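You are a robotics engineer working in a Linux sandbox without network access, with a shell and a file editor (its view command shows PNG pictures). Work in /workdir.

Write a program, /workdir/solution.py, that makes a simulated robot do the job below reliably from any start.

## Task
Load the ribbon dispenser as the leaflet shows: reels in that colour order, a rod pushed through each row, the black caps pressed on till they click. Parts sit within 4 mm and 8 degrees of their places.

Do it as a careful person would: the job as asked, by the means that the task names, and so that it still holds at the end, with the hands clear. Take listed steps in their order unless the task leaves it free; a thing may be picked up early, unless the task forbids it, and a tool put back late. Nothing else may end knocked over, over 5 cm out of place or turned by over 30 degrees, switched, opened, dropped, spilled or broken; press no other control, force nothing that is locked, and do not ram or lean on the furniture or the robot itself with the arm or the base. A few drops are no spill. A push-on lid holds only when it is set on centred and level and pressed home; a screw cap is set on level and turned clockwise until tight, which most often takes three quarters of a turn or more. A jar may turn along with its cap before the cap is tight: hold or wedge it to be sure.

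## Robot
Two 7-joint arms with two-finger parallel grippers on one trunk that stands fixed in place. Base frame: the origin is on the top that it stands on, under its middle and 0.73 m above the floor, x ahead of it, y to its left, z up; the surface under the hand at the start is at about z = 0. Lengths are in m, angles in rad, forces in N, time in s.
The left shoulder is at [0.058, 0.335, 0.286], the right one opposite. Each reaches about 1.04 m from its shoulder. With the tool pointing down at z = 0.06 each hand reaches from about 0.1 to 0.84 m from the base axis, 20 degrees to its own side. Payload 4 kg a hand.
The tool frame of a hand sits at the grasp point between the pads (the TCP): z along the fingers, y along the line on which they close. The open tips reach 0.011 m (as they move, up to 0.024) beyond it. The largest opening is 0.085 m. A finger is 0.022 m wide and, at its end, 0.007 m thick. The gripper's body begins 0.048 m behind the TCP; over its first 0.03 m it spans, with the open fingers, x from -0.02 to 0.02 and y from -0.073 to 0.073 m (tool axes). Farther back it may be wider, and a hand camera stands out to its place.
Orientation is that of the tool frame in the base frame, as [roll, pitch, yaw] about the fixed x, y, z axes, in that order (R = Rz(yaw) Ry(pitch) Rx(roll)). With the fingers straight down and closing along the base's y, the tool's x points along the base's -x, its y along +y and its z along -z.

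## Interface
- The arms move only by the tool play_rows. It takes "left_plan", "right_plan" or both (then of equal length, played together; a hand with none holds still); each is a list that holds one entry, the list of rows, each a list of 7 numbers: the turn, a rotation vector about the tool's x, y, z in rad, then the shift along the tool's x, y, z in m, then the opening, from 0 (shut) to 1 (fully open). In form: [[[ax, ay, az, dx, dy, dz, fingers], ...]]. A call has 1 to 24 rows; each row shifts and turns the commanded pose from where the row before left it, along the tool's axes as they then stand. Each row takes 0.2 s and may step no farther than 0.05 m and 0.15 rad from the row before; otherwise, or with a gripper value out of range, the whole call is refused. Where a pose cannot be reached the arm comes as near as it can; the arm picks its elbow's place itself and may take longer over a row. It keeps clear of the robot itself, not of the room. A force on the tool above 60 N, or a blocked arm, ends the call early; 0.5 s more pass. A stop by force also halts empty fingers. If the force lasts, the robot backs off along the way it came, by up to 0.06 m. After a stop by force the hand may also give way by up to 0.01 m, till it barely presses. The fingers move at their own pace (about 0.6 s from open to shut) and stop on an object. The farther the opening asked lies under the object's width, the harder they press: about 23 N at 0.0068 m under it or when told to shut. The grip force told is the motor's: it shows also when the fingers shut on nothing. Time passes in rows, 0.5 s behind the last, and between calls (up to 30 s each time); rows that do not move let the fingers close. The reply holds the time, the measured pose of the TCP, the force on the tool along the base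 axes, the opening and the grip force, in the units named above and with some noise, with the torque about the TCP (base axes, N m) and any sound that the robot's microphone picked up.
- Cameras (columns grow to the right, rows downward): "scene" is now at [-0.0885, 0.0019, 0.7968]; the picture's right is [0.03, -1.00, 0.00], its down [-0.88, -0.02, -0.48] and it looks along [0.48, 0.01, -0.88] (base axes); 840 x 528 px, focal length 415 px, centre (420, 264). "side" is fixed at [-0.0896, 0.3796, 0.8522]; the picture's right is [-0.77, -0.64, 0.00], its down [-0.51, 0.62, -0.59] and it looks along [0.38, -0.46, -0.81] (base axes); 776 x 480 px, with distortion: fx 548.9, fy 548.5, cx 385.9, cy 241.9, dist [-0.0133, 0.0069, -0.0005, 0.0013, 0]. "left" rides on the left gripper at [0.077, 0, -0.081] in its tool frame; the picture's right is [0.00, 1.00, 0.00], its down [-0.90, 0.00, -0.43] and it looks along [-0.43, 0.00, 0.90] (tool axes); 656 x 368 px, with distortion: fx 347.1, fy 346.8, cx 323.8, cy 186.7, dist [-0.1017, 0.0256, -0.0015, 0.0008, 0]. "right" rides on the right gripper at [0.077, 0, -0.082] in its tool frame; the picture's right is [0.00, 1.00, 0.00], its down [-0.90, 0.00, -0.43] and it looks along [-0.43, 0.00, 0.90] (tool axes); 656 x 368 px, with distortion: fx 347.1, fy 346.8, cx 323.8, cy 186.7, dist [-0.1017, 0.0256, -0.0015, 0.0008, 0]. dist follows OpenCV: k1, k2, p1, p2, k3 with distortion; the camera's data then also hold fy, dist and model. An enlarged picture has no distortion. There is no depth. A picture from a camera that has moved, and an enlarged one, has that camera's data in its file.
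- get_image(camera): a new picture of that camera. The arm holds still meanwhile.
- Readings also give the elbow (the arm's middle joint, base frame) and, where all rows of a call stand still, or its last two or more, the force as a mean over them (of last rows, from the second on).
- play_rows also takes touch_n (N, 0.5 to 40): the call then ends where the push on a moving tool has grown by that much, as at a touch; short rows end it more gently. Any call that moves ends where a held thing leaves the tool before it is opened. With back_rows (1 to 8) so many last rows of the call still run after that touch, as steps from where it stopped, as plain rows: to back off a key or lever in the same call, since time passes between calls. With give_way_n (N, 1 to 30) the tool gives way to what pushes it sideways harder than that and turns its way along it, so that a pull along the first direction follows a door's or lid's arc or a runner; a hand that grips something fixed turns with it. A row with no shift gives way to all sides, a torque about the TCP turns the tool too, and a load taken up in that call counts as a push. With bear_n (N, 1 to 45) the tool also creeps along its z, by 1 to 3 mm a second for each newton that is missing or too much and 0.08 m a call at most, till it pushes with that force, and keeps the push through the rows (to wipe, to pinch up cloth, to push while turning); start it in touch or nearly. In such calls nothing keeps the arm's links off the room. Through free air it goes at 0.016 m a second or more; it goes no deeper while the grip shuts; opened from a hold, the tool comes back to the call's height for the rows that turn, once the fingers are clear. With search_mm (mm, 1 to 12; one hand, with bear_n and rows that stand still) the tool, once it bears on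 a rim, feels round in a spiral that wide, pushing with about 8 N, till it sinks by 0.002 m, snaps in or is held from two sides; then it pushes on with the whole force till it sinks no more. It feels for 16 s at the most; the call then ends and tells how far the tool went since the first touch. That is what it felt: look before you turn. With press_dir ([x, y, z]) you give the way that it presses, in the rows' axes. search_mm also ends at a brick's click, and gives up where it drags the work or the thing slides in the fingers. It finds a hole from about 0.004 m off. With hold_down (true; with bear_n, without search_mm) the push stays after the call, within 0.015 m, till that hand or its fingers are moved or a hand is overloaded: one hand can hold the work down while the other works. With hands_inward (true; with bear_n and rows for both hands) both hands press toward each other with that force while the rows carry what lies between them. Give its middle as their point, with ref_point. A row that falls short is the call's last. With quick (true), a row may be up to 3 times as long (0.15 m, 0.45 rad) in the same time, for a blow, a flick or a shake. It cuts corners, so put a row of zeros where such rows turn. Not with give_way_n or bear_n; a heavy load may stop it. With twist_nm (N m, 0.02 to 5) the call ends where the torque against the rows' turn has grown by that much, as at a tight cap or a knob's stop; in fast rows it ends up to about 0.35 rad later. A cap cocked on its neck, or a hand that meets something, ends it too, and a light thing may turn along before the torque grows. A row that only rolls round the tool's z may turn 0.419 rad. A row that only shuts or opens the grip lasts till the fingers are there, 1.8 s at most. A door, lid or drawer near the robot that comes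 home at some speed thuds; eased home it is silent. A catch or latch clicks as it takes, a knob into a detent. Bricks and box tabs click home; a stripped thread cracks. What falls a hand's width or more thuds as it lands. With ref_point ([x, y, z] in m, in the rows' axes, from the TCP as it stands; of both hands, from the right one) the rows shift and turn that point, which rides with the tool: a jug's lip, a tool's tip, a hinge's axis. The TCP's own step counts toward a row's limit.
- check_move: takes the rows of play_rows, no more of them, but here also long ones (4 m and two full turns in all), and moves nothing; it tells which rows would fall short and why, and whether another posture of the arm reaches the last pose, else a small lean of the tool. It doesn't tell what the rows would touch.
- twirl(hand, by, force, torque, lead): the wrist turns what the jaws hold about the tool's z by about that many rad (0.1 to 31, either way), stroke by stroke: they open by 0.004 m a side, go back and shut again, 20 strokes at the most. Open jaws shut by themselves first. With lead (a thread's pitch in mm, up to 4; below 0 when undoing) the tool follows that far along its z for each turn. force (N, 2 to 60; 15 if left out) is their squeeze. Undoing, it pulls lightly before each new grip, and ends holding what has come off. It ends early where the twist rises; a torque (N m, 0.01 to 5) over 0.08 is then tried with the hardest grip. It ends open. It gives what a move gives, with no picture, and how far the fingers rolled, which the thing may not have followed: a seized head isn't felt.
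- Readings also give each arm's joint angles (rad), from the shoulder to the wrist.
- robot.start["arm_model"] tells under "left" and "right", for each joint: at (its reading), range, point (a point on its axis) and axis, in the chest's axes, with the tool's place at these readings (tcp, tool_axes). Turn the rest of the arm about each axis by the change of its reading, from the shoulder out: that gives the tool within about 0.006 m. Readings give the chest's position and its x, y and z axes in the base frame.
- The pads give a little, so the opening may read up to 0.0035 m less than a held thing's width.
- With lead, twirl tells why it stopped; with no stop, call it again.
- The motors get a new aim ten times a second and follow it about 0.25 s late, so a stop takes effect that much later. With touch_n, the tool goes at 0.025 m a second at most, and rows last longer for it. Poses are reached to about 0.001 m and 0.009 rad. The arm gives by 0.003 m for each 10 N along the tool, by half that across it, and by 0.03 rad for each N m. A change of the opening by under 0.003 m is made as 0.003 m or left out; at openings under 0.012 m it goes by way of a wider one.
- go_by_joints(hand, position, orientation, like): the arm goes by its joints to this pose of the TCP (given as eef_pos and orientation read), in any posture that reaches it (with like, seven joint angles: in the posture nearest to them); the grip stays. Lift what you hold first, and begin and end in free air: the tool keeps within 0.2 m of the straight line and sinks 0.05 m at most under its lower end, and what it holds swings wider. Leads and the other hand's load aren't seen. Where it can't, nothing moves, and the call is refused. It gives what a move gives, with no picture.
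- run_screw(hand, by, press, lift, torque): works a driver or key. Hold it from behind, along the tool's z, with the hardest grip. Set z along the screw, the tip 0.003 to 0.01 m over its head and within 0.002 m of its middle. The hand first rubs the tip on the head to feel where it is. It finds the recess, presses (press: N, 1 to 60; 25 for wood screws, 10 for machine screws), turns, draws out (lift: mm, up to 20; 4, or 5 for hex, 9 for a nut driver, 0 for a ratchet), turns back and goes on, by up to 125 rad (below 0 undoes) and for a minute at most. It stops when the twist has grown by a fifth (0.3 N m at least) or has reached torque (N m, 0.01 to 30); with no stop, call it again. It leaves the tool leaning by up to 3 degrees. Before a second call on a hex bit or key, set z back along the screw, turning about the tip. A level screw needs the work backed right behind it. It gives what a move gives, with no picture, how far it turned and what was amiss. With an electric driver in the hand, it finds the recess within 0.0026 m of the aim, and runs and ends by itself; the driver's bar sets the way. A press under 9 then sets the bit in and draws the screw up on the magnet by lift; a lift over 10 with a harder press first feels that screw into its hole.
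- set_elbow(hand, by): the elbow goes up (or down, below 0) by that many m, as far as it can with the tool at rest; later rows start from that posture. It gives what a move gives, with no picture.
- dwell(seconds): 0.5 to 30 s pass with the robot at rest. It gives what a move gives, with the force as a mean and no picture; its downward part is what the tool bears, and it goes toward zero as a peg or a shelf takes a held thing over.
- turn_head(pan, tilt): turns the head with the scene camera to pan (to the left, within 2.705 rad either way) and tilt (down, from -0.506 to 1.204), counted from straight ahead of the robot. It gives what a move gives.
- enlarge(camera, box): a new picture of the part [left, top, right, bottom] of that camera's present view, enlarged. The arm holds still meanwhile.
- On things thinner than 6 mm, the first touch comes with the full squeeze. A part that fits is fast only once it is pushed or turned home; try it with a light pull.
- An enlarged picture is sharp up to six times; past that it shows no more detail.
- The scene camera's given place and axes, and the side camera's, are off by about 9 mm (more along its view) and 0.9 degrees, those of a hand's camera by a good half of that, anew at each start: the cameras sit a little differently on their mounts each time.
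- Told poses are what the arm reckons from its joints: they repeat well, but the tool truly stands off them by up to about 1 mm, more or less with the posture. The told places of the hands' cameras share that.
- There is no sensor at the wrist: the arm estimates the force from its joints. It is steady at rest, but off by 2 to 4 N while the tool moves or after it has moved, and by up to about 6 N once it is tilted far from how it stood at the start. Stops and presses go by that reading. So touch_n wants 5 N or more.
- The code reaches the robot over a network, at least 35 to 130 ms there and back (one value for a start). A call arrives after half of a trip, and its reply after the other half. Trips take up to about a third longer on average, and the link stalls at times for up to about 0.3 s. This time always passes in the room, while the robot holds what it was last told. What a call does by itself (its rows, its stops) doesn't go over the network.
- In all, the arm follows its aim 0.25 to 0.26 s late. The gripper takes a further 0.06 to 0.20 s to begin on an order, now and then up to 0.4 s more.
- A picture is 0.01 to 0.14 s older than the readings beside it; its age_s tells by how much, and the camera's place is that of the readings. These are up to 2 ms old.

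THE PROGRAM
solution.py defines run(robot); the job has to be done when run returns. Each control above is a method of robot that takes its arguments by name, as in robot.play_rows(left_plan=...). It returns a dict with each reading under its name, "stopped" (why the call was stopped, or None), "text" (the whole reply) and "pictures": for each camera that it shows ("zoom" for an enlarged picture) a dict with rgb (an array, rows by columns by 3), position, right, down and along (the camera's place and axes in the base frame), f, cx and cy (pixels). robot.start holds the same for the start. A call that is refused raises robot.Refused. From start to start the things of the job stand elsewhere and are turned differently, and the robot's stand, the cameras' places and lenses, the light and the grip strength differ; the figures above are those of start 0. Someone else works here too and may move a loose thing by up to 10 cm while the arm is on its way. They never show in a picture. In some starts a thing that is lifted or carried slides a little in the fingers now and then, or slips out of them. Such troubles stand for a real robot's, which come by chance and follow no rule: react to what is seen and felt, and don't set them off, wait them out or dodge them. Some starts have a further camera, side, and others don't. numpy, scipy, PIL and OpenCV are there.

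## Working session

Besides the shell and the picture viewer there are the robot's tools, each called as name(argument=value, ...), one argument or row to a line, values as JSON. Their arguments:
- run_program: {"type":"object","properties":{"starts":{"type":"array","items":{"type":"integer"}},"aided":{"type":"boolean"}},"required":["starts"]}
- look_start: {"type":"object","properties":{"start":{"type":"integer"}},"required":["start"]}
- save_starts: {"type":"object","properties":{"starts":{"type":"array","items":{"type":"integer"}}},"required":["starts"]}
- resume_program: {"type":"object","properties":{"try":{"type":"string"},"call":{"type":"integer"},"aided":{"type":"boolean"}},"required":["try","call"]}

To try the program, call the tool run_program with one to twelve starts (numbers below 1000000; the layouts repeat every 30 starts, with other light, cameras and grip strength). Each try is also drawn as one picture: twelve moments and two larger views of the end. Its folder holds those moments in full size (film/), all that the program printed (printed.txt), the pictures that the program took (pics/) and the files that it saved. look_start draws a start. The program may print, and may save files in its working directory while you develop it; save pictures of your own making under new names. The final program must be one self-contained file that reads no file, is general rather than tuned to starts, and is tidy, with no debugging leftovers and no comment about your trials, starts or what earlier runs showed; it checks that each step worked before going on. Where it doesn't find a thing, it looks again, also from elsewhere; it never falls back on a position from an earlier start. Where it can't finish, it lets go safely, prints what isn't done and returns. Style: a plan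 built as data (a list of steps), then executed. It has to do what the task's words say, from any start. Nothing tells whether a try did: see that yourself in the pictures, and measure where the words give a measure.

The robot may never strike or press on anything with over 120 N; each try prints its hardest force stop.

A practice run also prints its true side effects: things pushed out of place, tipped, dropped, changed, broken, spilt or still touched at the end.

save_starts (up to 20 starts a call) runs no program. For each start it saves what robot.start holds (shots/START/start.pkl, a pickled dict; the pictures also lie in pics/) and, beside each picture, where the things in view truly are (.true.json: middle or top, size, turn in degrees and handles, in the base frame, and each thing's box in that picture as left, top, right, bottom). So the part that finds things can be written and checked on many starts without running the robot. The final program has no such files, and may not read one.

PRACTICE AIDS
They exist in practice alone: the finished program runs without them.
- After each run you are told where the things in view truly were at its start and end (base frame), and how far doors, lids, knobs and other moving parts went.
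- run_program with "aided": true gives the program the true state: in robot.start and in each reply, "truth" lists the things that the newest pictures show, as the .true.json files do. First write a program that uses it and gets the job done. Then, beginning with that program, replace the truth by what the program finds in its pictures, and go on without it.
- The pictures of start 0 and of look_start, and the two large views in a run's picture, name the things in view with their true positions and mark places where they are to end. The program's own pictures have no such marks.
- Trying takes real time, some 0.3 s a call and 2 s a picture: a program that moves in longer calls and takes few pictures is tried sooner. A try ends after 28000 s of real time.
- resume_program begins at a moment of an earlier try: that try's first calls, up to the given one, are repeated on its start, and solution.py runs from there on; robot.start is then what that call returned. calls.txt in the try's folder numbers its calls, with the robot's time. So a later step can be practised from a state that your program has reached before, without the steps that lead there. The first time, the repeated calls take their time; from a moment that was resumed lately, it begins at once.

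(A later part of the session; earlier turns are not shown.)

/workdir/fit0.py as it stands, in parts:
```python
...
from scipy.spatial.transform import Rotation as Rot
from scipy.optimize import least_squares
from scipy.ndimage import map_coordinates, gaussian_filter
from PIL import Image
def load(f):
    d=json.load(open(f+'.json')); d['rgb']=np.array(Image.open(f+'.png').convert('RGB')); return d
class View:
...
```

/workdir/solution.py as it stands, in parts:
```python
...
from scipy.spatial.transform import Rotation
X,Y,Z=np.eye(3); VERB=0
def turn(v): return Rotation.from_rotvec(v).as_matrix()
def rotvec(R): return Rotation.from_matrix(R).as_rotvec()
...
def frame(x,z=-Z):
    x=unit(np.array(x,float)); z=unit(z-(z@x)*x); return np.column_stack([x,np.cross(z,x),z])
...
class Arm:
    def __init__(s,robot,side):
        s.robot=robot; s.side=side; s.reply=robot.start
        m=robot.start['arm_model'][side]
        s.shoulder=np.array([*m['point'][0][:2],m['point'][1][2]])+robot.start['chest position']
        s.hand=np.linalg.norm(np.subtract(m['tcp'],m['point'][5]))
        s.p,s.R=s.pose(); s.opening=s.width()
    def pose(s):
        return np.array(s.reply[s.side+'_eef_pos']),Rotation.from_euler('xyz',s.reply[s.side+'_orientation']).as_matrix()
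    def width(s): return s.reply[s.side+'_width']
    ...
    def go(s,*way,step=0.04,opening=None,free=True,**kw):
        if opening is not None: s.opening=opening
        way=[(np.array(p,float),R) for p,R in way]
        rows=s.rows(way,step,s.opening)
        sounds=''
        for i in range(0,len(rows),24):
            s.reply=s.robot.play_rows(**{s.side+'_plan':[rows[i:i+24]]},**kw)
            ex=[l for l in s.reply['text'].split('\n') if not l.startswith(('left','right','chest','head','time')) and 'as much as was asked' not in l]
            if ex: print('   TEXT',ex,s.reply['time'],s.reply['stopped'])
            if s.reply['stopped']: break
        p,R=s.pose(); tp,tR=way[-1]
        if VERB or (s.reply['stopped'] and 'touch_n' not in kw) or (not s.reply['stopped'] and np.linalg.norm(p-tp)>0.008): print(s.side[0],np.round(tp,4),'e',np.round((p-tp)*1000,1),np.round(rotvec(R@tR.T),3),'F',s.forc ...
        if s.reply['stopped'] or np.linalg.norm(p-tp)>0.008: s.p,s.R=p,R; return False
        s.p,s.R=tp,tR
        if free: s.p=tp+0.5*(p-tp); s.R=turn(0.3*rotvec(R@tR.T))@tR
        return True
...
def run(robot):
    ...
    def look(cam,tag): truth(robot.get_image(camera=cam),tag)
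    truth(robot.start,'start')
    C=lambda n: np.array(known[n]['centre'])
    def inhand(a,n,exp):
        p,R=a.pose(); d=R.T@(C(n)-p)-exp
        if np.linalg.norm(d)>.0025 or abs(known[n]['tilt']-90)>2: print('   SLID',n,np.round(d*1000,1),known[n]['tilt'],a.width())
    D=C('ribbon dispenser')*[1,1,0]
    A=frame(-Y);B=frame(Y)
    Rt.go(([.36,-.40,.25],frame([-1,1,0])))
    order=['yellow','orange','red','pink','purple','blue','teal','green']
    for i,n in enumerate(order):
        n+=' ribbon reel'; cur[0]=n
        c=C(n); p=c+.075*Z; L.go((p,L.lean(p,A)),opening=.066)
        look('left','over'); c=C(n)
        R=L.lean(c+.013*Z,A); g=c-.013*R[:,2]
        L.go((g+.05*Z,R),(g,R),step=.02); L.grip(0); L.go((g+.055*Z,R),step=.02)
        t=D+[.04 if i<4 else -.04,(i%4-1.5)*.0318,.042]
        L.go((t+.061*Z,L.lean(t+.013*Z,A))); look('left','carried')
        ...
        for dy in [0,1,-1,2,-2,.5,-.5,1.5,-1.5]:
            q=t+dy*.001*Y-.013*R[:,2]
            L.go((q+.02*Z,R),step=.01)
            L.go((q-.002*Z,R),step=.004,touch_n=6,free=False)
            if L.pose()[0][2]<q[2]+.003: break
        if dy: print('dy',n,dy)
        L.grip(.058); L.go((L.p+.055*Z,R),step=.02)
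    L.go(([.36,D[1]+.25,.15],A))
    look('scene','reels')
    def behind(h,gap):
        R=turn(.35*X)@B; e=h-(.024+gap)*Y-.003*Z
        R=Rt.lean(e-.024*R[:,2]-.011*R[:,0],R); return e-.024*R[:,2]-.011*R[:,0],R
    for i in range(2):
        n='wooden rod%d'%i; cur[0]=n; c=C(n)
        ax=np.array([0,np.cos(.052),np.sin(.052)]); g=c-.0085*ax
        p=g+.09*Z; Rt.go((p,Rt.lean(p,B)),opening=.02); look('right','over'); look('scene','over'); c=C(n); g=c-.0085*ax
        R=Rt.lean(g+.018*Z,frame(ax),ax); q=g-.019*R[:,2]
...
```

```bash
cd /workdir; python3 - <<'E'
import pickle,numpy as np
np.set_printoptions(precision=2,suppress=True,linewidth=200)
for i in range(30):
    s=pickle.load(open(f'shots/{i}/start.pkl','rb'))
    print(i,np.array(s['left_eef_pos']),np.array(s['left_orientation']),np.array(s['left_joint angles']),'|',np.array(s['right_eef_pos']),np.array(s['right_joint angles']))
m=s['arm_model']
for side in m:
    print(side)
    for k,v in m[side].items(): print(' ',k,np.round(v,4).tolist())
E
for i in 1 8 9; do echo == $i; head -8 runs/010_start$i/printed.txt | cut -c1-220; done
```

```text
0 [0.48 0.26 0.28] [-3.14 -0.   -3.14] [-0.34  0.39 -0.72  1.58  0.26  1.27  2.73] | [ 0.45 -0.1   0.27] [ 0.18  0.43 -0.53  1.51  0.22  1.26  2.41]
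1 [0.38 0.53 0.35] [3.14 0.   3.14] [-0.1   0.17  0.57  1.54 -0.09  1.45 -2.46] | [0.38 0.   0.34] [ 0.82  0.35  0.02  1.31 -0.01  1.48  2.34]
2 [0.42 0.48 0.28] [-3.14  0.   -3.14] [ 0.21  0.27  0.78  1.7  -0.2   1.25 -2.53] | [0.38 0.03 0.33] [ 0.86  0.41  0.02  1.26 -0.01  1.47  2.3 ]
3 [0.43 0.46 0.35] [3.14 0.   3.14] [ 0.1   0.21  0.54  1.52 -0.11  1.44 -2.69] | [0.37 0.05 0.34] [ 0.94  0.44  0.11  1.21 -0.04  1.5   2.3 ]
4 [0.45 0.44 0.27] [ 3.14  0.   -3.14] [ 0.28  0.3   0.75  1.71 -0.22  1.22 -2.61] | [0.38 0.03 0.35] [ 0.85  0.39  0.02  1.23 -0.    1.52  2.3 ]
5 [0.43 0.45 0.33] [-3.14  0.    3.14] [ 0.12  0.21  0.53  1.58 -0.11  1.38 -2.72] | [0.38 0.01 0.35] [ 0.83  0.37  0.01  1.26 -0.    1.51  2.32]
6 [0.4  0.22 0.32] [-3.14  0.   -3.14] [-0.67  0.43 -1.39  1.66  0.42  1.42  2.37] | [ 0.44 -0.13  0.28] [ 0.01  0.39 -0.66  1.57  0.25  1.27  2.43]
7 [0.51 0.54 0.27] [ 3.14 -0.    3.14] [-0.    0.53  0.73  1.39 -0.35  1.35 -2.4 ] | [0.37 0.06 0.33] [ 0.9   0.46  0.02  1.18 -0.01  1.5   2.25]
8 [0.38 0.25 0.36] [ 3.14  0.   -3.14] [ 2.2  -0.56  1.29  1.66  0.54  1.64  2.24] | [ 0.36 -0.12  0.36] [ 0.27  0.15 -0.41  1.52  0.06  1.48  2.46]
9 [0.44 0.45 0.34] [ 3.14  0.   -3.14] [ 0.18  0.22  0.62  1.53 -0.13  1.43 -2.71] | [ 0.38 -0.02  0.33] [ 0.78  0.32  0.01  1.4  -0.    1.42  2.37]
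10 [0.43 0.15 0.36] [3.14 0.   3.14] [ 0.1   0.27 -0.47  1.39  0.12  1.51  2.58] | [ 0.43 -0.17  0.29] [-0.18  0.34 -0.8   1.61  0.25  1.3   2.49]
11 [0.48 0.42 0.26] [ 3.14  0.   -3.14] [ 0.51  0.46  1.06  1.65 -0.41  1.28 -2.52] | [0.38 0.02 0.27] [0.83 0.41 0.   1.46 0.   1.27 2.31]
12 [0.41 0.36 0.36] [3.14 0.   3.14] [-1.07  0.64 -1.78  1.56  0.63  1.71  2.48] | [ 0.37 -0.04  0.35] [ 0.71  0.28 -0.06  1.37  0.02  1.49  2.38]
13 [0.49 0.29 0.31] [ 3.14  0.   -3.14] [-0.54  0.47 -0.98  1.46  0.39  1.42  2.69] | [ 0.45 -0.11  0.28] [ 0.12  0.41 -0.58  1.51  0.23  1.29  2.42]
14 [0.42 0.35 0.3 ] [-3.14  0.   -3.14] [ 2.03 -0.71  1.35  1.76  0.69  1.57  2.39] | [0.37 0.02 0.3 ] [0.84 0.41 0.   1.37 0.   1.36 2.3 ]
15 [0.52 0.36 0.32] [-3.14  0.   -3.14] [ 0.54  0.45  0.96  1.4  -0.37  1.47 -2.74] | [ 0.44 -0.14  0.3 ] [-0.    0.37 -0.68  1.52  0.24  1.33  2.44]
16 [0.39 0.47 0.34] [-3.14  0.    3.14] [-0.04  0.11  0.41  1.63 -0.04  1.41 -2.69] | [ 0.38 -0.02  0.32] [ 0.7   0.32 -0.09  1.44  0.03  1.39  2.35]
17 [0.41 0.44 0.33] [ 3.14 -0.    3.14] [ 0.05  0.14  0.41  1.62 -0.06  1.39 -2.78] | [0.38 0.03 0.31] [ 0.85  0.4   0.02  1.33 -0.01  1.41  2.31]
18 [0.4  0.23 0.32] [-3.14  0.   -3.14] [-0.26  0.16 -0.64  1.68  0.1   1.34  2.74] | [ 0.45 -0.1   0.3 ] [ 0.19  0.41 -0.52  1.43  0.21  1.35  2.42]
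19 [0.44 0.32 0.31] [-3.14 -0.   -3.14] [-0.91  0.63 -1.57  1.63  0.63  1.52  2.44] | [ 0.37 -0.05  0.3 ] [ 0.6   0.29 -0.17  1.55  0.05  1.31  2.36]
20 [0.42 0.56 0.35] [-3.14  0.   -3.14] [-0.2   0.29  0.51  1.41 -0.14  1.48 -2.44] | [0.37 0.06 0.29] [ 0.89  0.46  0.    1.3  -0.    1.38  2.25]
21 [0.36 0.47 0.37] [ 3.14  0.   -3.14] [-0.13  0.03  0.32  1.64 -0.01  1.48 -2.7 ] | [0.38 0.02 0.28] [0.83 0.41 0.   1.42 0.   1.31 2.31]
22 [0.42 0.35 0.34] [ 3.14  0.   -3.14] [-1.05  0.62 -1.69  1.62  0.62  1.6   2.5 ] | [ 0.37 -0.04  0.32] [ 0.65  0.3  -0.12  1.48  0.04  1.36  2.36]
23 [0.42 0.5  0.29] [ 3.14  0.   -3.14] [ 0.    0.24  0.56  1.66 -0.13  1.28 -2.56] | [0.38 0.01 0.37] [ 0.84  0.36  0.04  1.22 -0.01  1.56  2.34]
24 [0.47 0.5  0.27] [-3.14  0.   -3.14] [ 0.11  0.4   0.73  1.56 -0.27  1.29 -2.48] | [ 0.37 -0.04  0.32] [ 0.69  0.29 -0.07  1.46  0.02  1.39  2.37]
25 [0.45 0.31 0.31] [-3.14  0.   -3.14] [-0.84  0.61 -1.5   1.61  0.61  1.49  2.45] | [ 0.37 -0.04  0.36] [ 0.77  0.28  0.03  1.35 -0.01  1.51  2.4 ]
26 [0.5  0.38 0.3 ] [-3.14  0.   -3.14] [ 0.36  0.37  0.69  1.51 -0.24  1.34 -2.79] | [0.38 0.01 0.26] [ 0.82  0.4   0.01  1.49 -0.01  1.25  2.33]
27 [0.48 0.4  0.36] [-3.14  0.   -3.14] [ 0.58  0.42  1.16  1.4  -0.38  1.57 -2.6 ] | [ 0.54 -0.09  0.28] [ 0.17  0.62 -0.56  1.18  0.31  1.42  2.46]
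28 [0.49 0.39 0.26] [3.14 0.   3.14] [ 0.65  0.58  1.29  1.62 -0.57  1.37 -2.44] | [ 0.45 -0.11  0.27] [ 0.15  0.41 -0.54  1.52  0.21  1.28  2.43]
29 [0.44 0.52 0.26] [3.14 0.   3.14] [ 0.03  0.36  0.67  1.65 -0.24  1.22 -2.45] | [ 0.38 -0.02  0.34] [ 0.76  0.32 -0.02  1.38  0.01  1.45  2.36]
left
  at [0.0281, 0.3585, 0.6704, 1.6467, -0.2353, 1.2186, -2.4487]
  range [[-3.0543, 3.0543], [-2.1991, 2.1991], [-3.0543, 3.0543], [0.0349, 2.5307], [-3.0543, 3.0543], [-2.042, 2.042], [-3.0543, 3.0543]]
  point [[0.06, 0.33, -0.1283], [0.0602, 0.3354, 0.0], [0.1341, 0.3397, 0.197], [0.2114, 0.3325, 0.3927], [0.3655, 0.4523, 0.3194], [0.4422, 0.5157, 0.2828], [0.4424, 0.5154, 0.1153]]
  axis [[0.0, 0.0, -1.0], [0.028, 0.9996, 0.0], [0.3507, -0.0098, 0.9365], [-0.5595, 0.7996, 0.2179], [0.7222, 0.5994, -0.3451], [-0.6389, 0.7693, -0.0009], [0.0005, -0.0008, -1.0]]
== 1
l [0.387 0.242 0.111] e [-1.5 47.  37.5] [-0.002 -0.003 -0.255] F [ 0.7 -0.5 -0.9] w 0.0664 0.0 t 7.6  q7 -3.053 el [0.33 0.01 0.32]
l [0.387 0.242 0.049] e [-1.6 46.2 98.5] [-0.005 -0.003 -0.253] F [ 0.6 -0.4 -0.9] w 0.0664 0.1 t 8.5  q7 -3.054 el [0.33 0.01 0.32]
l [0.387 0.242 0.104] e [-2.6 46.6 43. ] [-0.005 -0.003 -0.246] F [ 1.1 -0.1 -0.8] w 0.0 23.9 t 10.7  q7 -3.06 el [0.34 0.01 0.32]
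l [ 0.375  -0.0177  0.103 ] e [  8.5 305.1  43.9] [-0.005 -0.003 -0.246] F [ 1.3 -0.5 -0.6] w 0.0 23.5 t 11.5  q7 -3.06 el [0.33 0.01 0.32]
LOST yellow ribbon reel {'name': 'yellow ribbon reel', 'centre': [0.387, 0.242, 0.036], 'size': [0.048, 0.048, 0.02], 'yaw': 0.0, 'tilt': 90, 'foot_top_z': [0.01, 0.062]}
l [0.292 0.19  0.111] e [87.7 95.  34.6] [-0.006 -0.005 -0.246] F [ 1.2 -0.4 -0.6] w 0.0659 0.1 t 13.0  q7 -3.058 el [0.33 0.01 0.32]
l [0.292 0.19  0.049] e [84.1 92.3 94.5] [-0.006 -0.014 -0.237] F [ 2.  -0.6 -0.5] w 0.0659 0.1 t 13.9  q7 -3.06 el [0.33 0.01 0.31]
l [0.292 0.19  0.104] e [80.3 90.4 38.4] [-0.006 -0.014 -0.237] F [ 1.7 -0.7 -0.6] w 0.0 19.8 t 16.4  q7 -3.056 el [0.32 0.   0.31]
== 8
l [ 0.375  -0.1177  0.103 ] e [  7.9 160.7   0.9] [-0.005  0.001 -0.002] F [-1.3  0.4 -1.9] w 0.0476 28.5 t 11.7  q7 -0.183 el [0.44 0.35 0.46]
l [ 0.375  -0.1186  0.0739] e [  8.8 160.5  30. ] [ 0.     0.001 -0.   ] F [ 0.   0.  -0.4] w 0.0476 28.7 t 12.5  q7 -0.157 el [0.44 0.35 0.48]
l [ 0.375  -0.1186  0.0519] e [ 10.9 158.9  52. ] [-0.004 -0.005  0.009] F [-2.  -0.2 -0.9] w 0.0476 28.5 t 14.2  q7 -0.183 el [0.44 0.35 0.46]
l [ 0.375  -0.1176  0.0739] e [ 11.  157.   30.2] [-0.012 -0.008  0.009] F [-1.3  0.7  1.3] w 0.0476 28.3 t 14.9  q7 -0.192 el [0.44 0.35 0.46]
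l [ 0.375  -0.1176  0.0519] e [ 13.  155.1  51.3] [-0.011 -0.008  0.018] F [-0.4  0.1  0.3] w 0.0476 28.5 t 16.5  q7 -0.185 el [0.44 0.35 0.47]
l [ 0.375  -0.1196  0.0739] e [ 13.5 156.3  29.2] [-0.018 -0.007  0.025] F [-0.8 -0.2  0.1] w 0.0476 28.8 t 17.3  q7 -0.19 el [0.44 0.35 0.47]
l [ 0.375  -0.1196  0.0519] e [ 16.4 154.2  51.1] [-0.017 -0.007  0.034] F [-1.4  0.  -0.1] w 0.0476 29.0 t 18.9  q7 -0.197 el [0.44 0.35 0.46]
l [ 0.375  -0.1166  0.0739] e [ 17.4 150.7  28.7] [-0.026 -0.008  0.033] F [-0.3  0.1  0.1] w 0.0476 28.6 t 19.6  q7 -0.195 el [0.44 0.35 0.46]
== 9
l [0.387 0.192 0.111] e [13.1 66.  58.9] [ 0.002 -0.004 -0.412] F [-0.5  0.8  1.1] w 0.0664 0.1 t 5.9  q7 -3.06 el [ 0.3  -0.01  0.34]
l [0.387 0.192 0.049] e [ 12.   66.6 119.8] [-0.001 -0.004 -0.401] F [-0.4  0.2  1.2] w 0.0664 0.1 t 6.7  q7 -3.063 el [ 0.31 -0.01  0.34]
l [0.387 0.192 0.104] e [11.1 66.  64.2] [-0.001 -0.004 -0.401] F [-0.1  0.3  1.3] w 0.0 16.6 t 8.8  q7 -3.063 el [ 0.3  -0.01  0.34]
l [ 0.375  -0.0677  0.103 ] e [ 22.9 324.7  65.5] [-0.001 -0.004 -0.401] F [-0.2  0.   0.8] w 0.0 16.3 t 9.5  q7 -3.065 el [ 0.3  -0.01  0.34]
LOST yellow ribbon reel {'name': 'yellow ribbon reel', 'centre': [0.387, 0.192, 0.036], 'size': [0.048, 0.048, 0.02], 'yaw': 0.0, 'tilt': 90, 'foot_top_z': [0.01, 0.062]}
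l [0.292 0.14  0.111] e [103.2 116.3  55.4] [-0.002 -0.008 -0.401] F [ 0.4 -0.4  0.2] w 0.0664 0.1 t 10.9  q7 -3.06 el [ 0.3  -0.01  0.34]
l [0.292 0.14  0.049] e [100.4 114.6 116.6] [-0.011 -0.009 -0.392] F [0.5 0.2 0.5] w 0.0664 0.1 t 11.7  q7 -3.063 el [ 0.3  -0.01  0.34]
l [0.292 0.14  0.104] e [ 97.5 114.   59.8] [-0.011 -0.009 -0.392] F [ 0.4 -0.1 -0.4] w 0.0 19.3 t 13.8  q7 -3.058 el [ 0.3  -0.01  0.34]Traceback (most recent call last):
  File "<stdin>", line 9, in <module>
    return _wrapfunc(a, 'round', decimals=decimals, out=out)
    return _wrapit(obj, method, *args, **kwds)
    result = getattr(arr, method)(*args, **kwds)
numpy._core._exceptions._UFuncOutputCastingError: Cannot cast ufunc 'multiply' output from dtype('float64') to dtype('bool') with casting rule 'same_kind'
```

```bash
cd /workdir; python3 - <<'E'
import pickle,numpy as np
np.set_printoptions(precision=3,suppress=True,linewidth=200)
s=pickle.load(open(f'shots/11/start.pkl','rb'))
m=s['arm_model']
for side in m:
    print(side)
    for k,v in m[side].items(): print(' ',k,v)
print([k for k in s])
import json
for i in range(30):
    s=pickle.load(open(f'shots/{i}/start.pkl','rb'))
    print(i,np.array(s['chest position']),np.array(s['head pan, tilt']),list(s['pictures']),np.array(s['pictures']['scene']['position']),round(s['pictures']['scene']['f']))
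E
grep -h "el \[" runs/00[5-8]*/printed.txt | awk 'NR%12==0' | cut -c1-200 | head -20
```

```text
left
  at [0.50894, 0.45728, 1.05645, 1.64934, -0.41294, 1.27968, -2.51659]
  range [[-3.05433, 3.05433], [-2.19911, 2.19911], [-3.05433, 3.05433], [0.03491, 2.53073], [-3.05433, 3.05433], [-2.04204, 2.04204], [-3.05433, 3.05433]]
  point [[0.06, 0.33, -0.1283], [0.0626, 0.3347, 0.0], [0.1468, 0.295, 0.1888], [0.2308, 0.2446, 0.3751], [0.3955, 0.3562, 0.3129], [0.4779, 0.4155, 0.2825], [0.4781, 0.4153, 0.115]]
  axis [[0.0, 0.0, -1.0], [0.4872, 0.8733, 0.0], [0.3855, -0.2151, 0.8973], [-0.4425, 0.8102, 0.3844], [0.7769, 0.5604, -0.287], [-0.5851, 0.811, -0.0002], [0.0002, 0.0, -1.0]]
  slides [False, False, False, False, False, False, False]
  tcp [0.4781, 0.4153, -0.027]
  tool_axes [[-1.0, 0.0001, -0.0002], [0.0001, 1.0, 0.0], [0.0002, 0.0, -1.0]]
right
  at [0.8306, 0.41242, -0.00035, 1.45665, 0.00017, 1.27252, 2.31326]
  range [[-3.05433, 3.05433], [-2.19911, 2.19911], [-3.05433, 3.05433], [0.03491, 2.53073], [-3.05433, 3.05433], [-2.04204, 2.04204], [-3.05433, 3.05433]]
  point [[0.06, -0.33, -0.1283], [0.064, -0.3336, 0.0], [0.1255, -0.2757, 0.1928], [0.1777, -0.2091, 0.3855], [0.3073, -0.0576, 0.3243], [0.3754, 0.0173, 0.2931], [0.3753, 0.0174, 0.1257]]
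  axis [[0.0, 0.0, 1.0], [-0.7384, 0.6744, 0.0], [-0.2703, -0.296, -0.9161], [-0.7386, 0.6741, 0.0002], [-0.6443, -0.706, 0.2939], [-0.7387, 0.6741, 0.0], [0.0, 0.0, 1.0]]
  slides [False, False, False, False, False, False, False]
  tcp [0.3753, 0.0174, -0.0164]
  tool_axes [[-1.0, -0.0028, 0.0], [-0.0028, 1.0, 0.0], [0.0, 0.0, -1.0]]
['stopped', 'text', 'time', 'left_eef_pos', 'left_orientation', 'left_wrist_force', 'left_ft_torque', 'left_width', 'left_grip_force', 'left_joint angles', 'left_elbow', 'right_eef_pos', 'right_orientation', 'right_wrist_force', 'right_ft_torque', 'right_width', 'right_grip_force', 'right_joint angles', 'right_elbow', 'chest position', 'chest axes', 'head pan, tilt', 'pictures', 'arm_model']
0 [0.    0.    0.286] [0.028 1.068] ['scene', 'right', 'left', 'side'] [-0.088  0.002  0.797] 415
1 [-0.    -0.     0.286] [0.023 1.093] ['scene', 'right', 'left', 'side'] [-0.09   0.002  0.795] 374
2 [0.    0.    0.286] [-0.012  1.136] ['scene', 'right', 'left', 'side'] [-0.094 -0.001  0.792] 395
3 [ 0.    -0.     0.286] [0.138 1.098] ['scene', 'right', 'left', 'side'] [-0.092  0.01   0.795] 425
4 [-0.    -0.     0.286] [-0.023  1.138] ['scene', 'right', 'left', 'side'] [-0.094 -0.002  0.792] 365
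5 [-0.    -0.     0.286] [0.244 1.115] ['scene', 'right', 'left', 'side'] [-0.094  0.016  0.793] 323
6 [-0.    -0.     0.286] [-0.326  1.03 ] ['scene', 'right', 'left', 'side'] [-0.09  -0.024  0.799] 420
7 [0.    0.    0.286] [-0.209  1.065] ['scene', 'right', 'left', 'side'] [-0.09  -0.015  0.797] 400
8 [-0.     0.     0.286] [0.005 1.112] ['scene', 'right', 'left', 'side'] [-0.092  0.     0.794] 427
9 [-0.    -0.     0.286] [-0.337  1.201] ['scene', 'right', 'left', 'side'] [-0.103 -0.02   0.788] 390
10 [ 0.    -0.     0.286] [-0.377  1.122] ['scene', 'right', 'left', 'side'] [-0.098 -0.025  0.793] 361
11 [-0.     0.     0.286] [0.072 1.141] ['scene', 'right', 'left', 'side'] [-0.095  0.005  0.792] 341
12 [0.    0.    0.286] [-0.353  1.079] ['scene', 'right', 'left', 'side'] [-0.094 -0.024  0.796] 380
13 [-0.     0.     0.286] [0.04 1.1 ] ['scene', 'right', 'left', 'side'] [-0.091  0.003  0.795] 314
14 [0.    0.    0.286] [0.169 1.08 ] ['scene', 'right', 'left', 'side'] [-0.091  0.012  0.796] 321
15 [-0.    -0.     0.286] [0.    1.086] ['scene', 'right', 'left', 'side'] [-0.09  -0.     0.795] 399
16 [-0.     0.     0.286] [-0.279  1.161] ['scene', 'right', 'left', 'side'] [-0.099 -0.018  0.79 ] 344
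17 [-0.     0.     0.286] [0.063 1.14 ] ['scene', 'right', 'left', 'side'] [-0.095  0.004  0.792] 384
18 [-0.     0.     0.286] [0.014 1.07 ] ['scene', 'right', 'left', 'side'] [-0.089  0.001  0.797] 425
19 [-0.    -0.     0.286] [0.112 1.201] ['scene', 'right', 'left', 'side'] [-0.1    0.007  0.788] 408
20 [ 0.    -0.     0.286] [0.073 1.086] ['scene', 'right', 'left', 'side'] [-0.09   0.005  0.795] 327
21 [0.    0.    0.286] [-0.016  1.096] ['scene', 'right', 'left', 'side'] [-0.091 -0.001  0.795] 368
22 [ 0.    -0.     0.286] [0.017 1.007] ['scene', 'right', 'left', 'side'] [-0.084  0.001  0.801] 320
23 [0.    0.    0.286] [0.042 1.094] ['scene', 'right', 'left', 'side'] [-0.091  0.003  0.795] 397
24 [-0.     0.     0.286] [-0.339  1.201] ['scene', 'right', 'left', 'side'] [-0.103 -0.02   0.788] 319
25 [-0.     0.     0.286] [-0.173  1.075] ['scene', 'right', 'left', 'side'] [-0.09  -0.012  0.796] 388
26 [ 0.    -0.     0.286] [-0.202  1.061] ['scene', 'right', 'left', 'side'] [-0.089 -0.015  0.797] 350
27 [ 0.    -0.     0.286] [-0.028  1.133] ['scene', 'right', 'left', 'side'] [-0.094 -0.002  0.792] 364
28 [-0.    -0.     0.286] [-0.002  0.991] ['scene', 'right', 'left', 'side'] [-0.083 -0.     0.802] 320
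29 [-0.     0.     0.286] [-0.382  1.201] ['scene', 'right', 'left', 'side'] [-0.104 -0.023  0.788] 338
   MOVED placed yellow ribbon reel [0.377, -0.116, 0.091] [0.376, -0.118, 0.042] 0.0 90
l [0.387 0.246 0.111] e [ 1.1 -0.5 -0.1] [-0.005 -0.     0.001] F [ 1.4 -0.4 -0.4] w 0.0666 0.0 t 35.5  q7 1.121 el [0.22 0.34 0.67]
l [0.292 0.194 0.049] e [0.6 0.1 0. ] [ 0.002  0.001 -0.003] F [0.6 0.2 2.3] w 0.0666 0.0 t 51.7  q7 0.71 el [0.24 0.26 0.66]
l [0.3871 0.1941 0.0491] e [-0.3  0.2  0.2] [ 0.001  0.001 -0.   ] F [0.8 0.6 0.8] w 0.0476 22.3 t 67.2  q7 0.883 el [0.28 0.29 0.64]
l [0.292 0.142 0.104] e [ 0.7 -0.5  0.7] [ 0.005  0.001 -0.   ] F [0.3 0.3 1.3] w 0.0476 23.3 t 84.7  q7 0.653 el [0.2  0.28 0.68]
l [ 0.295  -0.0541  0.103 ] e [-0.9 -0.3 -0.1] [ 0.004 -0.001 -0.003] F [0.4 1.4 0.7] w 0.0476 22.6 t 101.0  q7 0.332 el [0.23 0.16 0.63]
   MOVED carried green ribbon reel [0.292, 0.246, 0.036] [0.295, -0.021, 0.09] 3.0 90
r [ 0.375  -0.2215  0.061 ] e [0.4 0.  0.6] [0.005 0.    0.002] F [1.7 1.1 2.6] w 0.0082 22.6 t 132.9  q7 1.204 el [ 0.25 -0.28  0.66]
r [ 0.2296 -0.2659  0.0832] e [ 0.   0.4 -1.6] [-0.007  0.005 -0.005] F [ 0.4 -0.2  1.6] w 0.0241 0.0 t 150.7  q7 1.501 el [ 0.23 -0.31  0.67]
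r [ 0.2951 -0.2635  0.0577] e [ 0.1 -0.1  0.6] [-0.001 -0.003 -0.001] F [ 0.2 -0.4  0.2] w 0.0 15.9 t 165.7  q7 1.337 el [ 0.22 -0.29  0.67]
r [ 0.325  -0.2416  0.0573] e [ 0.2  0.5 -0.8] [ 0.004 -0.001 -0.002] F [ 0.3  1.7 -0.8] w 0.0 28.6 t 172.7  q7 1.669 el [ 0.26 -0.46  0.64]
r [ 0.3245 -0.2299  0.0576] e [ 0.5 -5.4  0.9] [-0.008 -0.003 -0.006] F [-0.3 -8.9 -1.6] w 0.0 28.6 t 185.2  q7 1.639 el [ 0.26 -0.44  0.64]
l [ 0.2453 -0.0348  0.0609] e [-0.3  3.5  0.4] [-0.     0.     0.004] F [-2.2  6.5 -3.2] w 0.0196 39.4 t 208.2  q7 0.016 el [0.25 0.16 0.62]
```

```bash
cd /workdir; python3 - <<'E'
s=open('solution.py').read()
s=s.replace("X,Y,Z=np.eye(3); VERB=0","""from scipy.optimize import least_squares
X,Y,Z=np.eye(3); VERB=0
LOG=open('log.txt','w')
def print(*a): LOG.write(' '.join(map(str,a))+'\\n'); LOG.flush()""")
s=s.replace("        s.p,s.R=s.pose(); s.opening=s.width()\n","""        s.p,s.R=s.pose(); s.opening=s.width(); s.m=m; s.chest=np.array(robot.start['chest position']); s.axes=np.array(robot.start['chest axes']).T
    def fk(s,q):
        m=s.m; p=np.array(m['tcp']); R=np.array(m['tool_axes']).T
        for i in range(6,-1,-1):
            Q=turn(np.array(m['axis'][i])*(q[i]-m['at'][i])); p=Q@(p-m['point'][i])+m['point'][i]; R=Q@R
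        return s.chest+s.axes@p,s.axes@R
    def posture(s,p,R):
        d=p-s.shoulder; a=np.arctan2(d[1],d[0])*s.m['axis'][0][2]
        def err(x):
            P,Q=s.fk(np.insert(x,2,0)); return np.r_[P-p,.3*rotvec(Q@R.T)]
        x=min((least_squares(err,[a,.4,1.6,0,1.2,r]) for r in(-1.5,1.5)),key=lambda f:f.cost).x
        x[5]=(x[5]+np.pi)%(2*np.pi)-np.pi
        return np.insert(x,2,0)
    def ready(s,p,R):
        q=s.posture(np.array(p),R)
        s.reply=s.robot.go_by_joints(hand=s.side,position=list(map(float,p)),orientation=Rotation.from_matrix(R).as_euler('xyz').tolist(),like=q.tolist())
        s.p,s.R=s.pose(); print(s.side,'ready',np.round(q,2),s.reply[s.side+'_joint angles'],np.round(s.p-p,4),s.reply['time'],s.reply['stopped'])
""")
s=s.replace("    Rt.go(([.36,-.40,.25],frame([-1,1,0])))\n","""    Rt.go((Rt.p*[1,1,0]+.36*Z,Rt.R),([.36,-.42,.36],Rt.R)); L.go((L.p*[1,1,0]+.36*Z,L.R))
    Rt.ready([.36,-.42,.36],B); L.ready([.38,.28,.36],A)
""")
s=s.replace("        if s.reply['stopped'] or np.linalg.norm(p-tp)>0.008: s.p,s.R=p,R; return False","""        if not s.reply['stopped'] and np.linalg.norm(p-tp)>0.02 and free: print(s.reply[s.side+'_joint angles']); raise RuntimeError('short')
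        if s.reply['stopped'] or np.linalg.norm(p-tp)>0.008: s.p,s.R=p,R; return False""")
s=s.replace("look('scene','reels')","look('scene','reels'); print(L.reply['left_joint angles'])")
open('solution.py','w').write(s)
E
```

```text
(no output)
```

run_program(
  starts=[1,3,8,9,12,14],
  aided=true,
)

```text
start 1: the program ran to its end; ended at 250 s after 184 calls; force stops 0; side effects: none; picture: runs/011_start1/film.png
truly, at the start (base frame, m): green ribbon reel middle [0.292, 0.346, 0.036], turned 0.0 degrees; teal ribbon reel middle [0.387, 0.19, 0.036], turned 0.0 degrees; blue ribbon reel middle [0.292, 0.242, 0.036], turned 0.0 degrees; purple ribbon reel middle [0.387, 0.294, 0.036], turned 0.0 degrees; wooden rod middle [0.253, -0.188, 0.027], turned -157.0 degrees; pink ribbon reel middle [0.292, 0.294, 0.036], turned 0.0 degrees; red ribbon reel middle [0.387, 0.346, 0.036], turned 0.0 degrees; orange ribbon reel middle [0.292, 0.19, 0.036], turned 0.0 degrees; yellow ribbon reel middle [0.387, 0.242, 0.036], turned 0.0 degrees; wooden rod middle [0.211, -0.188, 0.027], turned -157.0 degrees; black end cap middle [0.222, 0.154, 0.022], turned 0.0 degrees; black end cap middle [0.222, 0.209, 0.022], turned 0.0 degrees; ribbon dispenser middle [0.335, 0.03, 0.036], turned -90.0 degrees; ribbon leaflet middle [0.599, -0.017, 0.133], turned -86.0 degrees; ribbon work board middle [0.325, 0.03, 0.013], turned -90.0 degrees
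truly, at the end (base frame, m): green ribbon reel middle [0.295, 0.073, 0.042], turned 0.0 degrees; teal ribbon reel middle [0.295, 0.042, 0.042], turned 0.0 degrees; blue ribbon reel middle [0.295, 0.01, 0.042], turned 0.0 degrees; purple ribbon reel middle [0.295, -0.021, 0.042], turned 0.0 degrees; wooden rod middle [0.374, 0.02, 0.041], turned -180.0 degrees; pink ribbon reel middle [0.375, 0.074, 0.042], turned 0.0 degrees; red ribbon reel middle [0.375, 0.042, 0.042], turned 0.0 degrees; orange ribbon reel middle [0.375, 0.01, 0.042], turned 0.0 degrees; yellow ribbon reel middle [0.375, -0.021, 0.042], turned 0.0 degrees; wooden rod middle [0.295, -0.139, 0.019], turned 176.0 degrees; black end cap middle [0.374, 0.108, 0.041], turned 0.0 degrees; black end cap middle [0.295, 0.131, 0.021], turned 91.0 degrees; ribbon dispenser middle [0.334, 0.026, 0.036], turned -90.0 degrees; ribbon work board middle [0.324, 0.026, 0.013], turned -90.0 degrees; ribbon leaflet middle [0.599, -0.017, 0.133], turned -86.0 degrees

start 3: the program ran to its end; ended at 236 s after 181 calls; force stops 0; side effects: none; picture: runs/011_start3/film.png
truly, at the start (base frame, m): green ribbon reel middle [0.292, 0.396, 0.036], turned 0.0 degrees; teal ribbon reel middle [0.387, 0.24, 0.036], turned 0.0 degrees; blue ribbon reel middle [0.292, 0.292, 0.036], turned 0.0 degrees; purple ribbon reel middle [0.387, 0.344, 0.036], turned 0.0 degrees; wooden rod middle [0.253, -0.138, 0.027], turned -157.0 degrees; pink ribbon reel middle [0.292, 0.344, 0.036], turned 0.0 degrees; red ribbon reel middle [0.387, 0.396, 0.036], turned 0.0 degrees; orange ribbon reel middle [0.292, 0.24, 0.036], turned 0.0 degrees; yellow ribbon reel middle [0.387, 0.292, 0.036], turned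 0.0 degrees; wooden rod middle [0.211, -0.138, 0.027], turned -157.0 degrees; black end cap middle [0.222, 0.204, 0.022], turned 0.0 degrees; black end cap middle [0.222, 0.259, 0.022], turned 0.0 degrees; ribbon dispenser middle [0.335, 0.08, 0.036], turned -90.0 degrees; ribbon leaflet middle [0.596, 0.028, 0.133], turned -93.0 degrees; ribbon work board middle [0.325, 0.08, 0.013], turned -90.0 degrees
truly, at the end (base frame, m): green ribbon reel middle [0.294, 0.121, 0.042], turned -180.0 degrees; teal ribbon reel middle [0.294, 0.089, 0.042], turned 0.0 degrees; blue ribbon reel middle [0.294, 0.057, 0.042], turned 0.0 degrees; purple ribbon reel middle [0.294, 0.026, 0.042], turned 0.0 degrees; wooden rod middle [0.374, 0.068, 0.041], turned -180.0 degrees; pink ribbon reel middle [0.375, 0.121, 0.042], turned 0.0 degrees; red ribbon reel middle [0.374, 0.09, 0.042], turned 0.0 degrees; orange ribbon reel middle [0.374, 0.058, 0.042], turned 0.0 degrees; yellow ribbon reel middle [0.375, 0.026, 0.042], turned 0.0 degrees; wooden rod middle [0.294, 0.014, 0.042], turned -173.0 degrees; black end cap middle [0.373, 0.157, 0.041], turned 2.0 degrees; black end cap middle [0.291, 0.16, 0.022], turned -178.0 degrees; ribbon dispenser middle [0.334, 0.073, 0.036], turned -90.0 degrees; ribbon work board middle [0.324, 0.074, 0.013], turned -90.0 degrees; ribbon leaflet middle [0.596, 0.028, 0.133], turned -93.0 degrees

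start 8: the program ran to its end; ended at 239 s after 186 calls; force stops 0; side effects: none; picture: runs/011_start8/film.png
truly, at the start (base frame, m): green ribbon reel middle [0.292, 0.246, 0.036], turned 0.0 degrees; teal ribbon reel middle [0.387, 0.09, 0.036], turned 0.0 degrees; blue ribbon reel middle [0.292, 0.142, 0.036], turned 0.0 degrees; purple ribbon reel middle [0.387, 0.194, 0.036], turned 0.0 degrees; wooden rod middle [0.253, -0.287, 0.027], turned -157.0 degrees; pink ribbon reel middle [0.292, 0.194, 0.036], turned 0.0 degrees; red ribbon reel middle [0.387, 0.246, 0.036], turned 0.0 degrees; orange ribbon reel middle [0.292, 0.09, 0.036], turned 0.0 degrees; yellow ribbon reel middle [0.387, 0.142, 0.036], turned 0.0 degrees; wooden rod middle [0.211, -0.288, 0.027], turned -157.0 degrees; black end cap middle [0.222, 0.054, 0.022], turned 0.0 degrees; black end cap middle [0.222, 0.109, 0.022], turned 0.0 degrees; ribbon dispenser middle [0.335, -0.07, 0.036], turned -90.0 degrees; ribbon leaflet middle [0.59, -0.088, 0.133], turned -89.0 degrees; ribbon work board middle [0.325, -0.07, 0.013], turned -90.0 degrees
truly, at the end (base frame, m): green ribbon reel middle [0.295, -0.023, 0.042], turned 0.0 degrees; teal ribbon reel middle [0.296, -0.054, 0.042], turned 0.0 degrees; blue ribbon reel middle [0.296, -0.086, 0.042], turned 0.0 degrees; purple ribbon reel middle [0.296, -0.118, 0.042], turned 0.0 degrees; wooden rod middle [0.375, -0.077, 0.041], turned 180.0 degrees; pink ribbon reel middle [0.376, -0.023, 0.042], turned 0.0 degrees; red ribbon reel middle [0.376, -0.054, 0.042], turned 0.0 degrees; orange ribbon reel middle [0.376, -0.087, 0.042], turned 0.0 degrees; yellow ribbon reel middle [0.376, -0.119, 0.042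], turned 0.0 degrees; wooden rod middle [0.295, -0.139, 0.041], turned -179.0 degrees; black end cap middle [0.375, 0.012, 0.041], turned 0.0 degrees; black end cap middle [0.293, 0.015, 0.022], turned 0.0 degrees; ribbon dispenser middle [0.335, -0.071, 0.036], turned -90.0 degrees; ribbon work board middle [0.325, -0.07, 0.013], turned -90.0 degrees; ribbon leaflet middle [0.59, -0.088, 0.133], turned -89.0 degrees

start 9: the program ran to its end; ended at 232 s after 174 calls; force stops 0; side effects: none; picture: runs/011_start9/film.png
truly, at the start (base frame, m): green ribbon reel middle [0.292, 0.296, 0.036], turned 0.0 degrees; teal ribbon reel middle [0.387, 0.14, 0.036], turned 0.0 degrees; blue ribbon reel middle [0.292, 0.192, 0.036], turned 0.0 degrees; purple ribbon reel middle [0.387, 0.244, 0.036], turned 0.0 degrees; wooden rod middle [0.253, -0.238, 0.027], turned -157.0 degrees; pink ribbon reel middle [0.292, 0.244, 0.036], turned 0.0 degrees; red ribbon reel middle [0.387, 0.296, 0.036], turned 0.0 degrees; orange ribbon reel middle [0.292, 0.14, 0.036], turned 0.0 degrees; yellow ribbon reel middle [0.387, 0.192, 0.036], turned 0.0 degrees; wooden rod middle [0.211, -0.238, 0.027], turned -157.0 degrees; black end cap middle [0.222, 0.104, 0.022], turned 0.0 degrees; black end cap middle [0.222, 0.159, 0.022], turned 0.0 degrees; ribbon dispenser middle [0.335, -0.02, 0.036], turned -90.0 degrees; ribbon leaflet middle [0.584, -0.005, 0.133], turned -92.0 degrees; ribbon work board middle [0.325, -0.02, 0.013], turned -90.0 degrees
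truly, at the end (base frame, m): green ribbon reel middle [0.296, 0.027, 0.042], turned 0.0 degrees; teal ribbon reel middle [0.295, -0.004, 0.042], turned 0.0 degrees; blue ribbon reel middle [0.296, -0.036, 0.042], turned 0.0 degrees; purple ribbon reel middle [0.296, -0.068, 0.042], turned 0.0 degrees; wooden rod middle [0.375, -0.027, 0.041], turned -180.0 degrees; pink ribbon reel middle [0.376, 0.028, 0.042], turned 0.0 degrees; red ribbon reel middle [0.375, -0.004, 0.042], turned 0.0 degrees; orange ribbon reel middle [0.375, -0.036, 0.042], turned 0.0 degrees; yellow ribbon reel middle [0.375, -0.068, 0.042], turned 0.0 degrees; wooden rod middle [0.295, -0.027, 0.041], turned 180.0 degrees; black end cap middle [0.375, 0.062, 0.041], turned 0.0 degrees; black end cap middle [0.295, 0.062, 0.041], turned 0.0 degrees; ribbon dispenser middle [0.335, -0.02, 0.036], turned -90.0 degrees; ribbon work board middle [0.325, -0.02, 0.013], turned -90.0 degrees; ribbon leaflet middle [0.584, -0.005, 0.133], turned -92.0 degrees

start 12: the program ran to its end; ended at 243 s after 175 calls; force stops 0; side effects: none; picture: runs/011_start12/film.png
truly, at the start (base frame, m): green ribbon reel middle [0.242, 0.296, 0.036], turned 0.0 degrees; teal ribbon reel middle [0.337, 0.14, 0.036], turned 0.0 degrees; blue ribbon reel middle [0.242, 0.192, 0.036], turned 0.0 degrees; purple ribbon reel middle [0.337, 0.244, 0.036], turned 0.0 degrees; wooden rod middle [0.203, -0.238, 0.027], turned -157.0 degrees; pink ribbon reel middle [0.242, 0.244, 0.036], turned 0.0 degrees; red ribbon reel middle [0.337, 0.296, 0.036], turned 0.0 degrees; orange ribbon reel middle [0.242, 0.14, 0.036], turned 0.0 degrees; yellow ribbon reel middle [0.337, 0.192,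 0.036], turned 0.0 degrees; wooden rod middle [0.161, -0.238, 0.027], turned -157.0 degrees; black end cap middle [0.172, 0.104, 0.022], turned 0.0 degrees; black end cap middle [0.172, 0.159, 0.022], turned 0.0 degrees; ribbon leaflet middle [0.526, -0.018, 0.133], turned -91.0 degrees; ribbon dispenser middle [0.285, -0.02, 0.036], turned -90.0 degrees; ribbon work board middle [0.275, -0.02, 0.013], turned -90.0 degrees
truly, at the end (base frame, m): green ribbon reel middle [0.245, 0.028, 0.042], turned -179.0 degrees; teal ribbon reel middle [0.246, -0.003, 0.042], turned 0.0 degrees; blue ribbon reel middle [0.246, -0.035, 0.042], turned 0.0 degrees; purple ribbon reel middle [0.245, -0.067, 0.042], turned 0.0 degrees; wooden rod middle [0.325, -0.026, 0.041], turned 180.0 degrees; pink ribbon reel middle [0.324, 0.028, 0.042], turned 180.0 degrees; red ribbon reel middle [0.325, -0.003, 0.042], turned 0.0 degrees; orange ribbon reel middle [0.326, -0.036, 0.042], turned 0.0 degrees; yellow ribbon reel middle [0.325, -0.068, 0.042], turned 0.0 degrees; wooden rod middle [0.245, -0.025, 0.041], turned 180.0 degrees; black end cap middle [0.325, 0.063, 0.041], turned 0.0 degrees; black end cap middle [0.245, 0.063, 0.041], turned 179.0 degrees; ribbon dispenser middle [0.285, -0.02, 0.036], turned -90.0 degrees; ribbon work board middle [0.275, -0.02, 0.013], turned -90.0 degrees; ribbon leaflet middle [0.526, -0.018, 0.133], turned -91.0 degrees

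start 14: the program ran to its end; ended at 231 s after 174 calls; force stops 0; side effects: none; picture: runs/011_start14/film.png
truly, at the start (base frame, m): green ribbon reel middle [0.242, 0.296, 0.036], turned 0.0 degrees; teal ribbon reel middle [0.337, 0.14, 0.036], turned 0.0 degrees; blue ribbon reel middle [0.242, 0.192, 0.036], turned 0.0 degrees; purple ribbon reel middle [0.337, 0.244, 0.036], turned 0.0 degrees; wooden rod middle [0.203, -0.238, 0.027], turned -157.0 degrees; pink ribbon reel middle [0.242, 0.244, 0.036], turned 0.0 degrees; red ribbon reel middle [0.337, 0.296, 0.036], turned 0.0 degrees; orange ribbon reel middle [0.242, 0.14, 0.036], turned 0.0 degrees; yellow ribbon reel middle [0.337, 0.192, 0.036], turned 0.0 degrees; wooden rod middle [0.161, -0.238, 0.027], turned -157.0 degrees; black end cap middle [0.172, 0.104, 0.022], turned 0.0 degrees; black end cap middle [0.172, 0.159, 0.022], turned 0.0 degrees; ribbon leaflet middle [0.556, -0.02, 0.133], turned -88.0 degrees; ribbon dispenser middle [0.285, -0.02, 0.036], turned -90.0 degrees; ribbon work board middle [0.275, -0.02, 0.013], turned -90.0 degrees
truly, at the end (base frame, m): green ribbon reel middle [0.245, 0.028, 0.042], turned -180.0 degrees; teal ribbon reel middle [0.246, -0.003, 0.042], turned 0.0 degrees; blue ribbon reel middle [0.244, -0.035, 0.042], turned 180.0 degrees; purple ribbon reel middle [0.245, -0.067, 0.042], turned 0.0 degrees; wooden rod middle [0.325, -0.026, 0.041], turned 180.0 degrees; pink ribbon reel middle [0.324, 0.028, 0.042], turned 180.0 degrees; red ribbon reel middle [0.326, -0.004, 0.042], turned 0.0 degrees; orange ribbon reel middle [0.325, -0.035, 0.042], turned 0.0 degrees; yellow ribbon reel middle [0.325, -0.068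, 0.042], turned 0.0 degrees; wooden rod middle [0.245, -0.025, 0.041], turned 180.0 degrees; black end cap middle [0.325, 0.062, 0.041], turned 0.0 degrees; black end cap middle [0.245, 0.063, 0.041], turned 179.0 degrees; ribbon dispenser middle [0.285, -0.02, 0.036], turned -90.0 degrees; ribbon work board middle [0.275, -0.02, 0.013], turned -90.0 degrees; ribbon leaflet middle [0.556, -0.02, 0.133], turned -88.0 degrees
```

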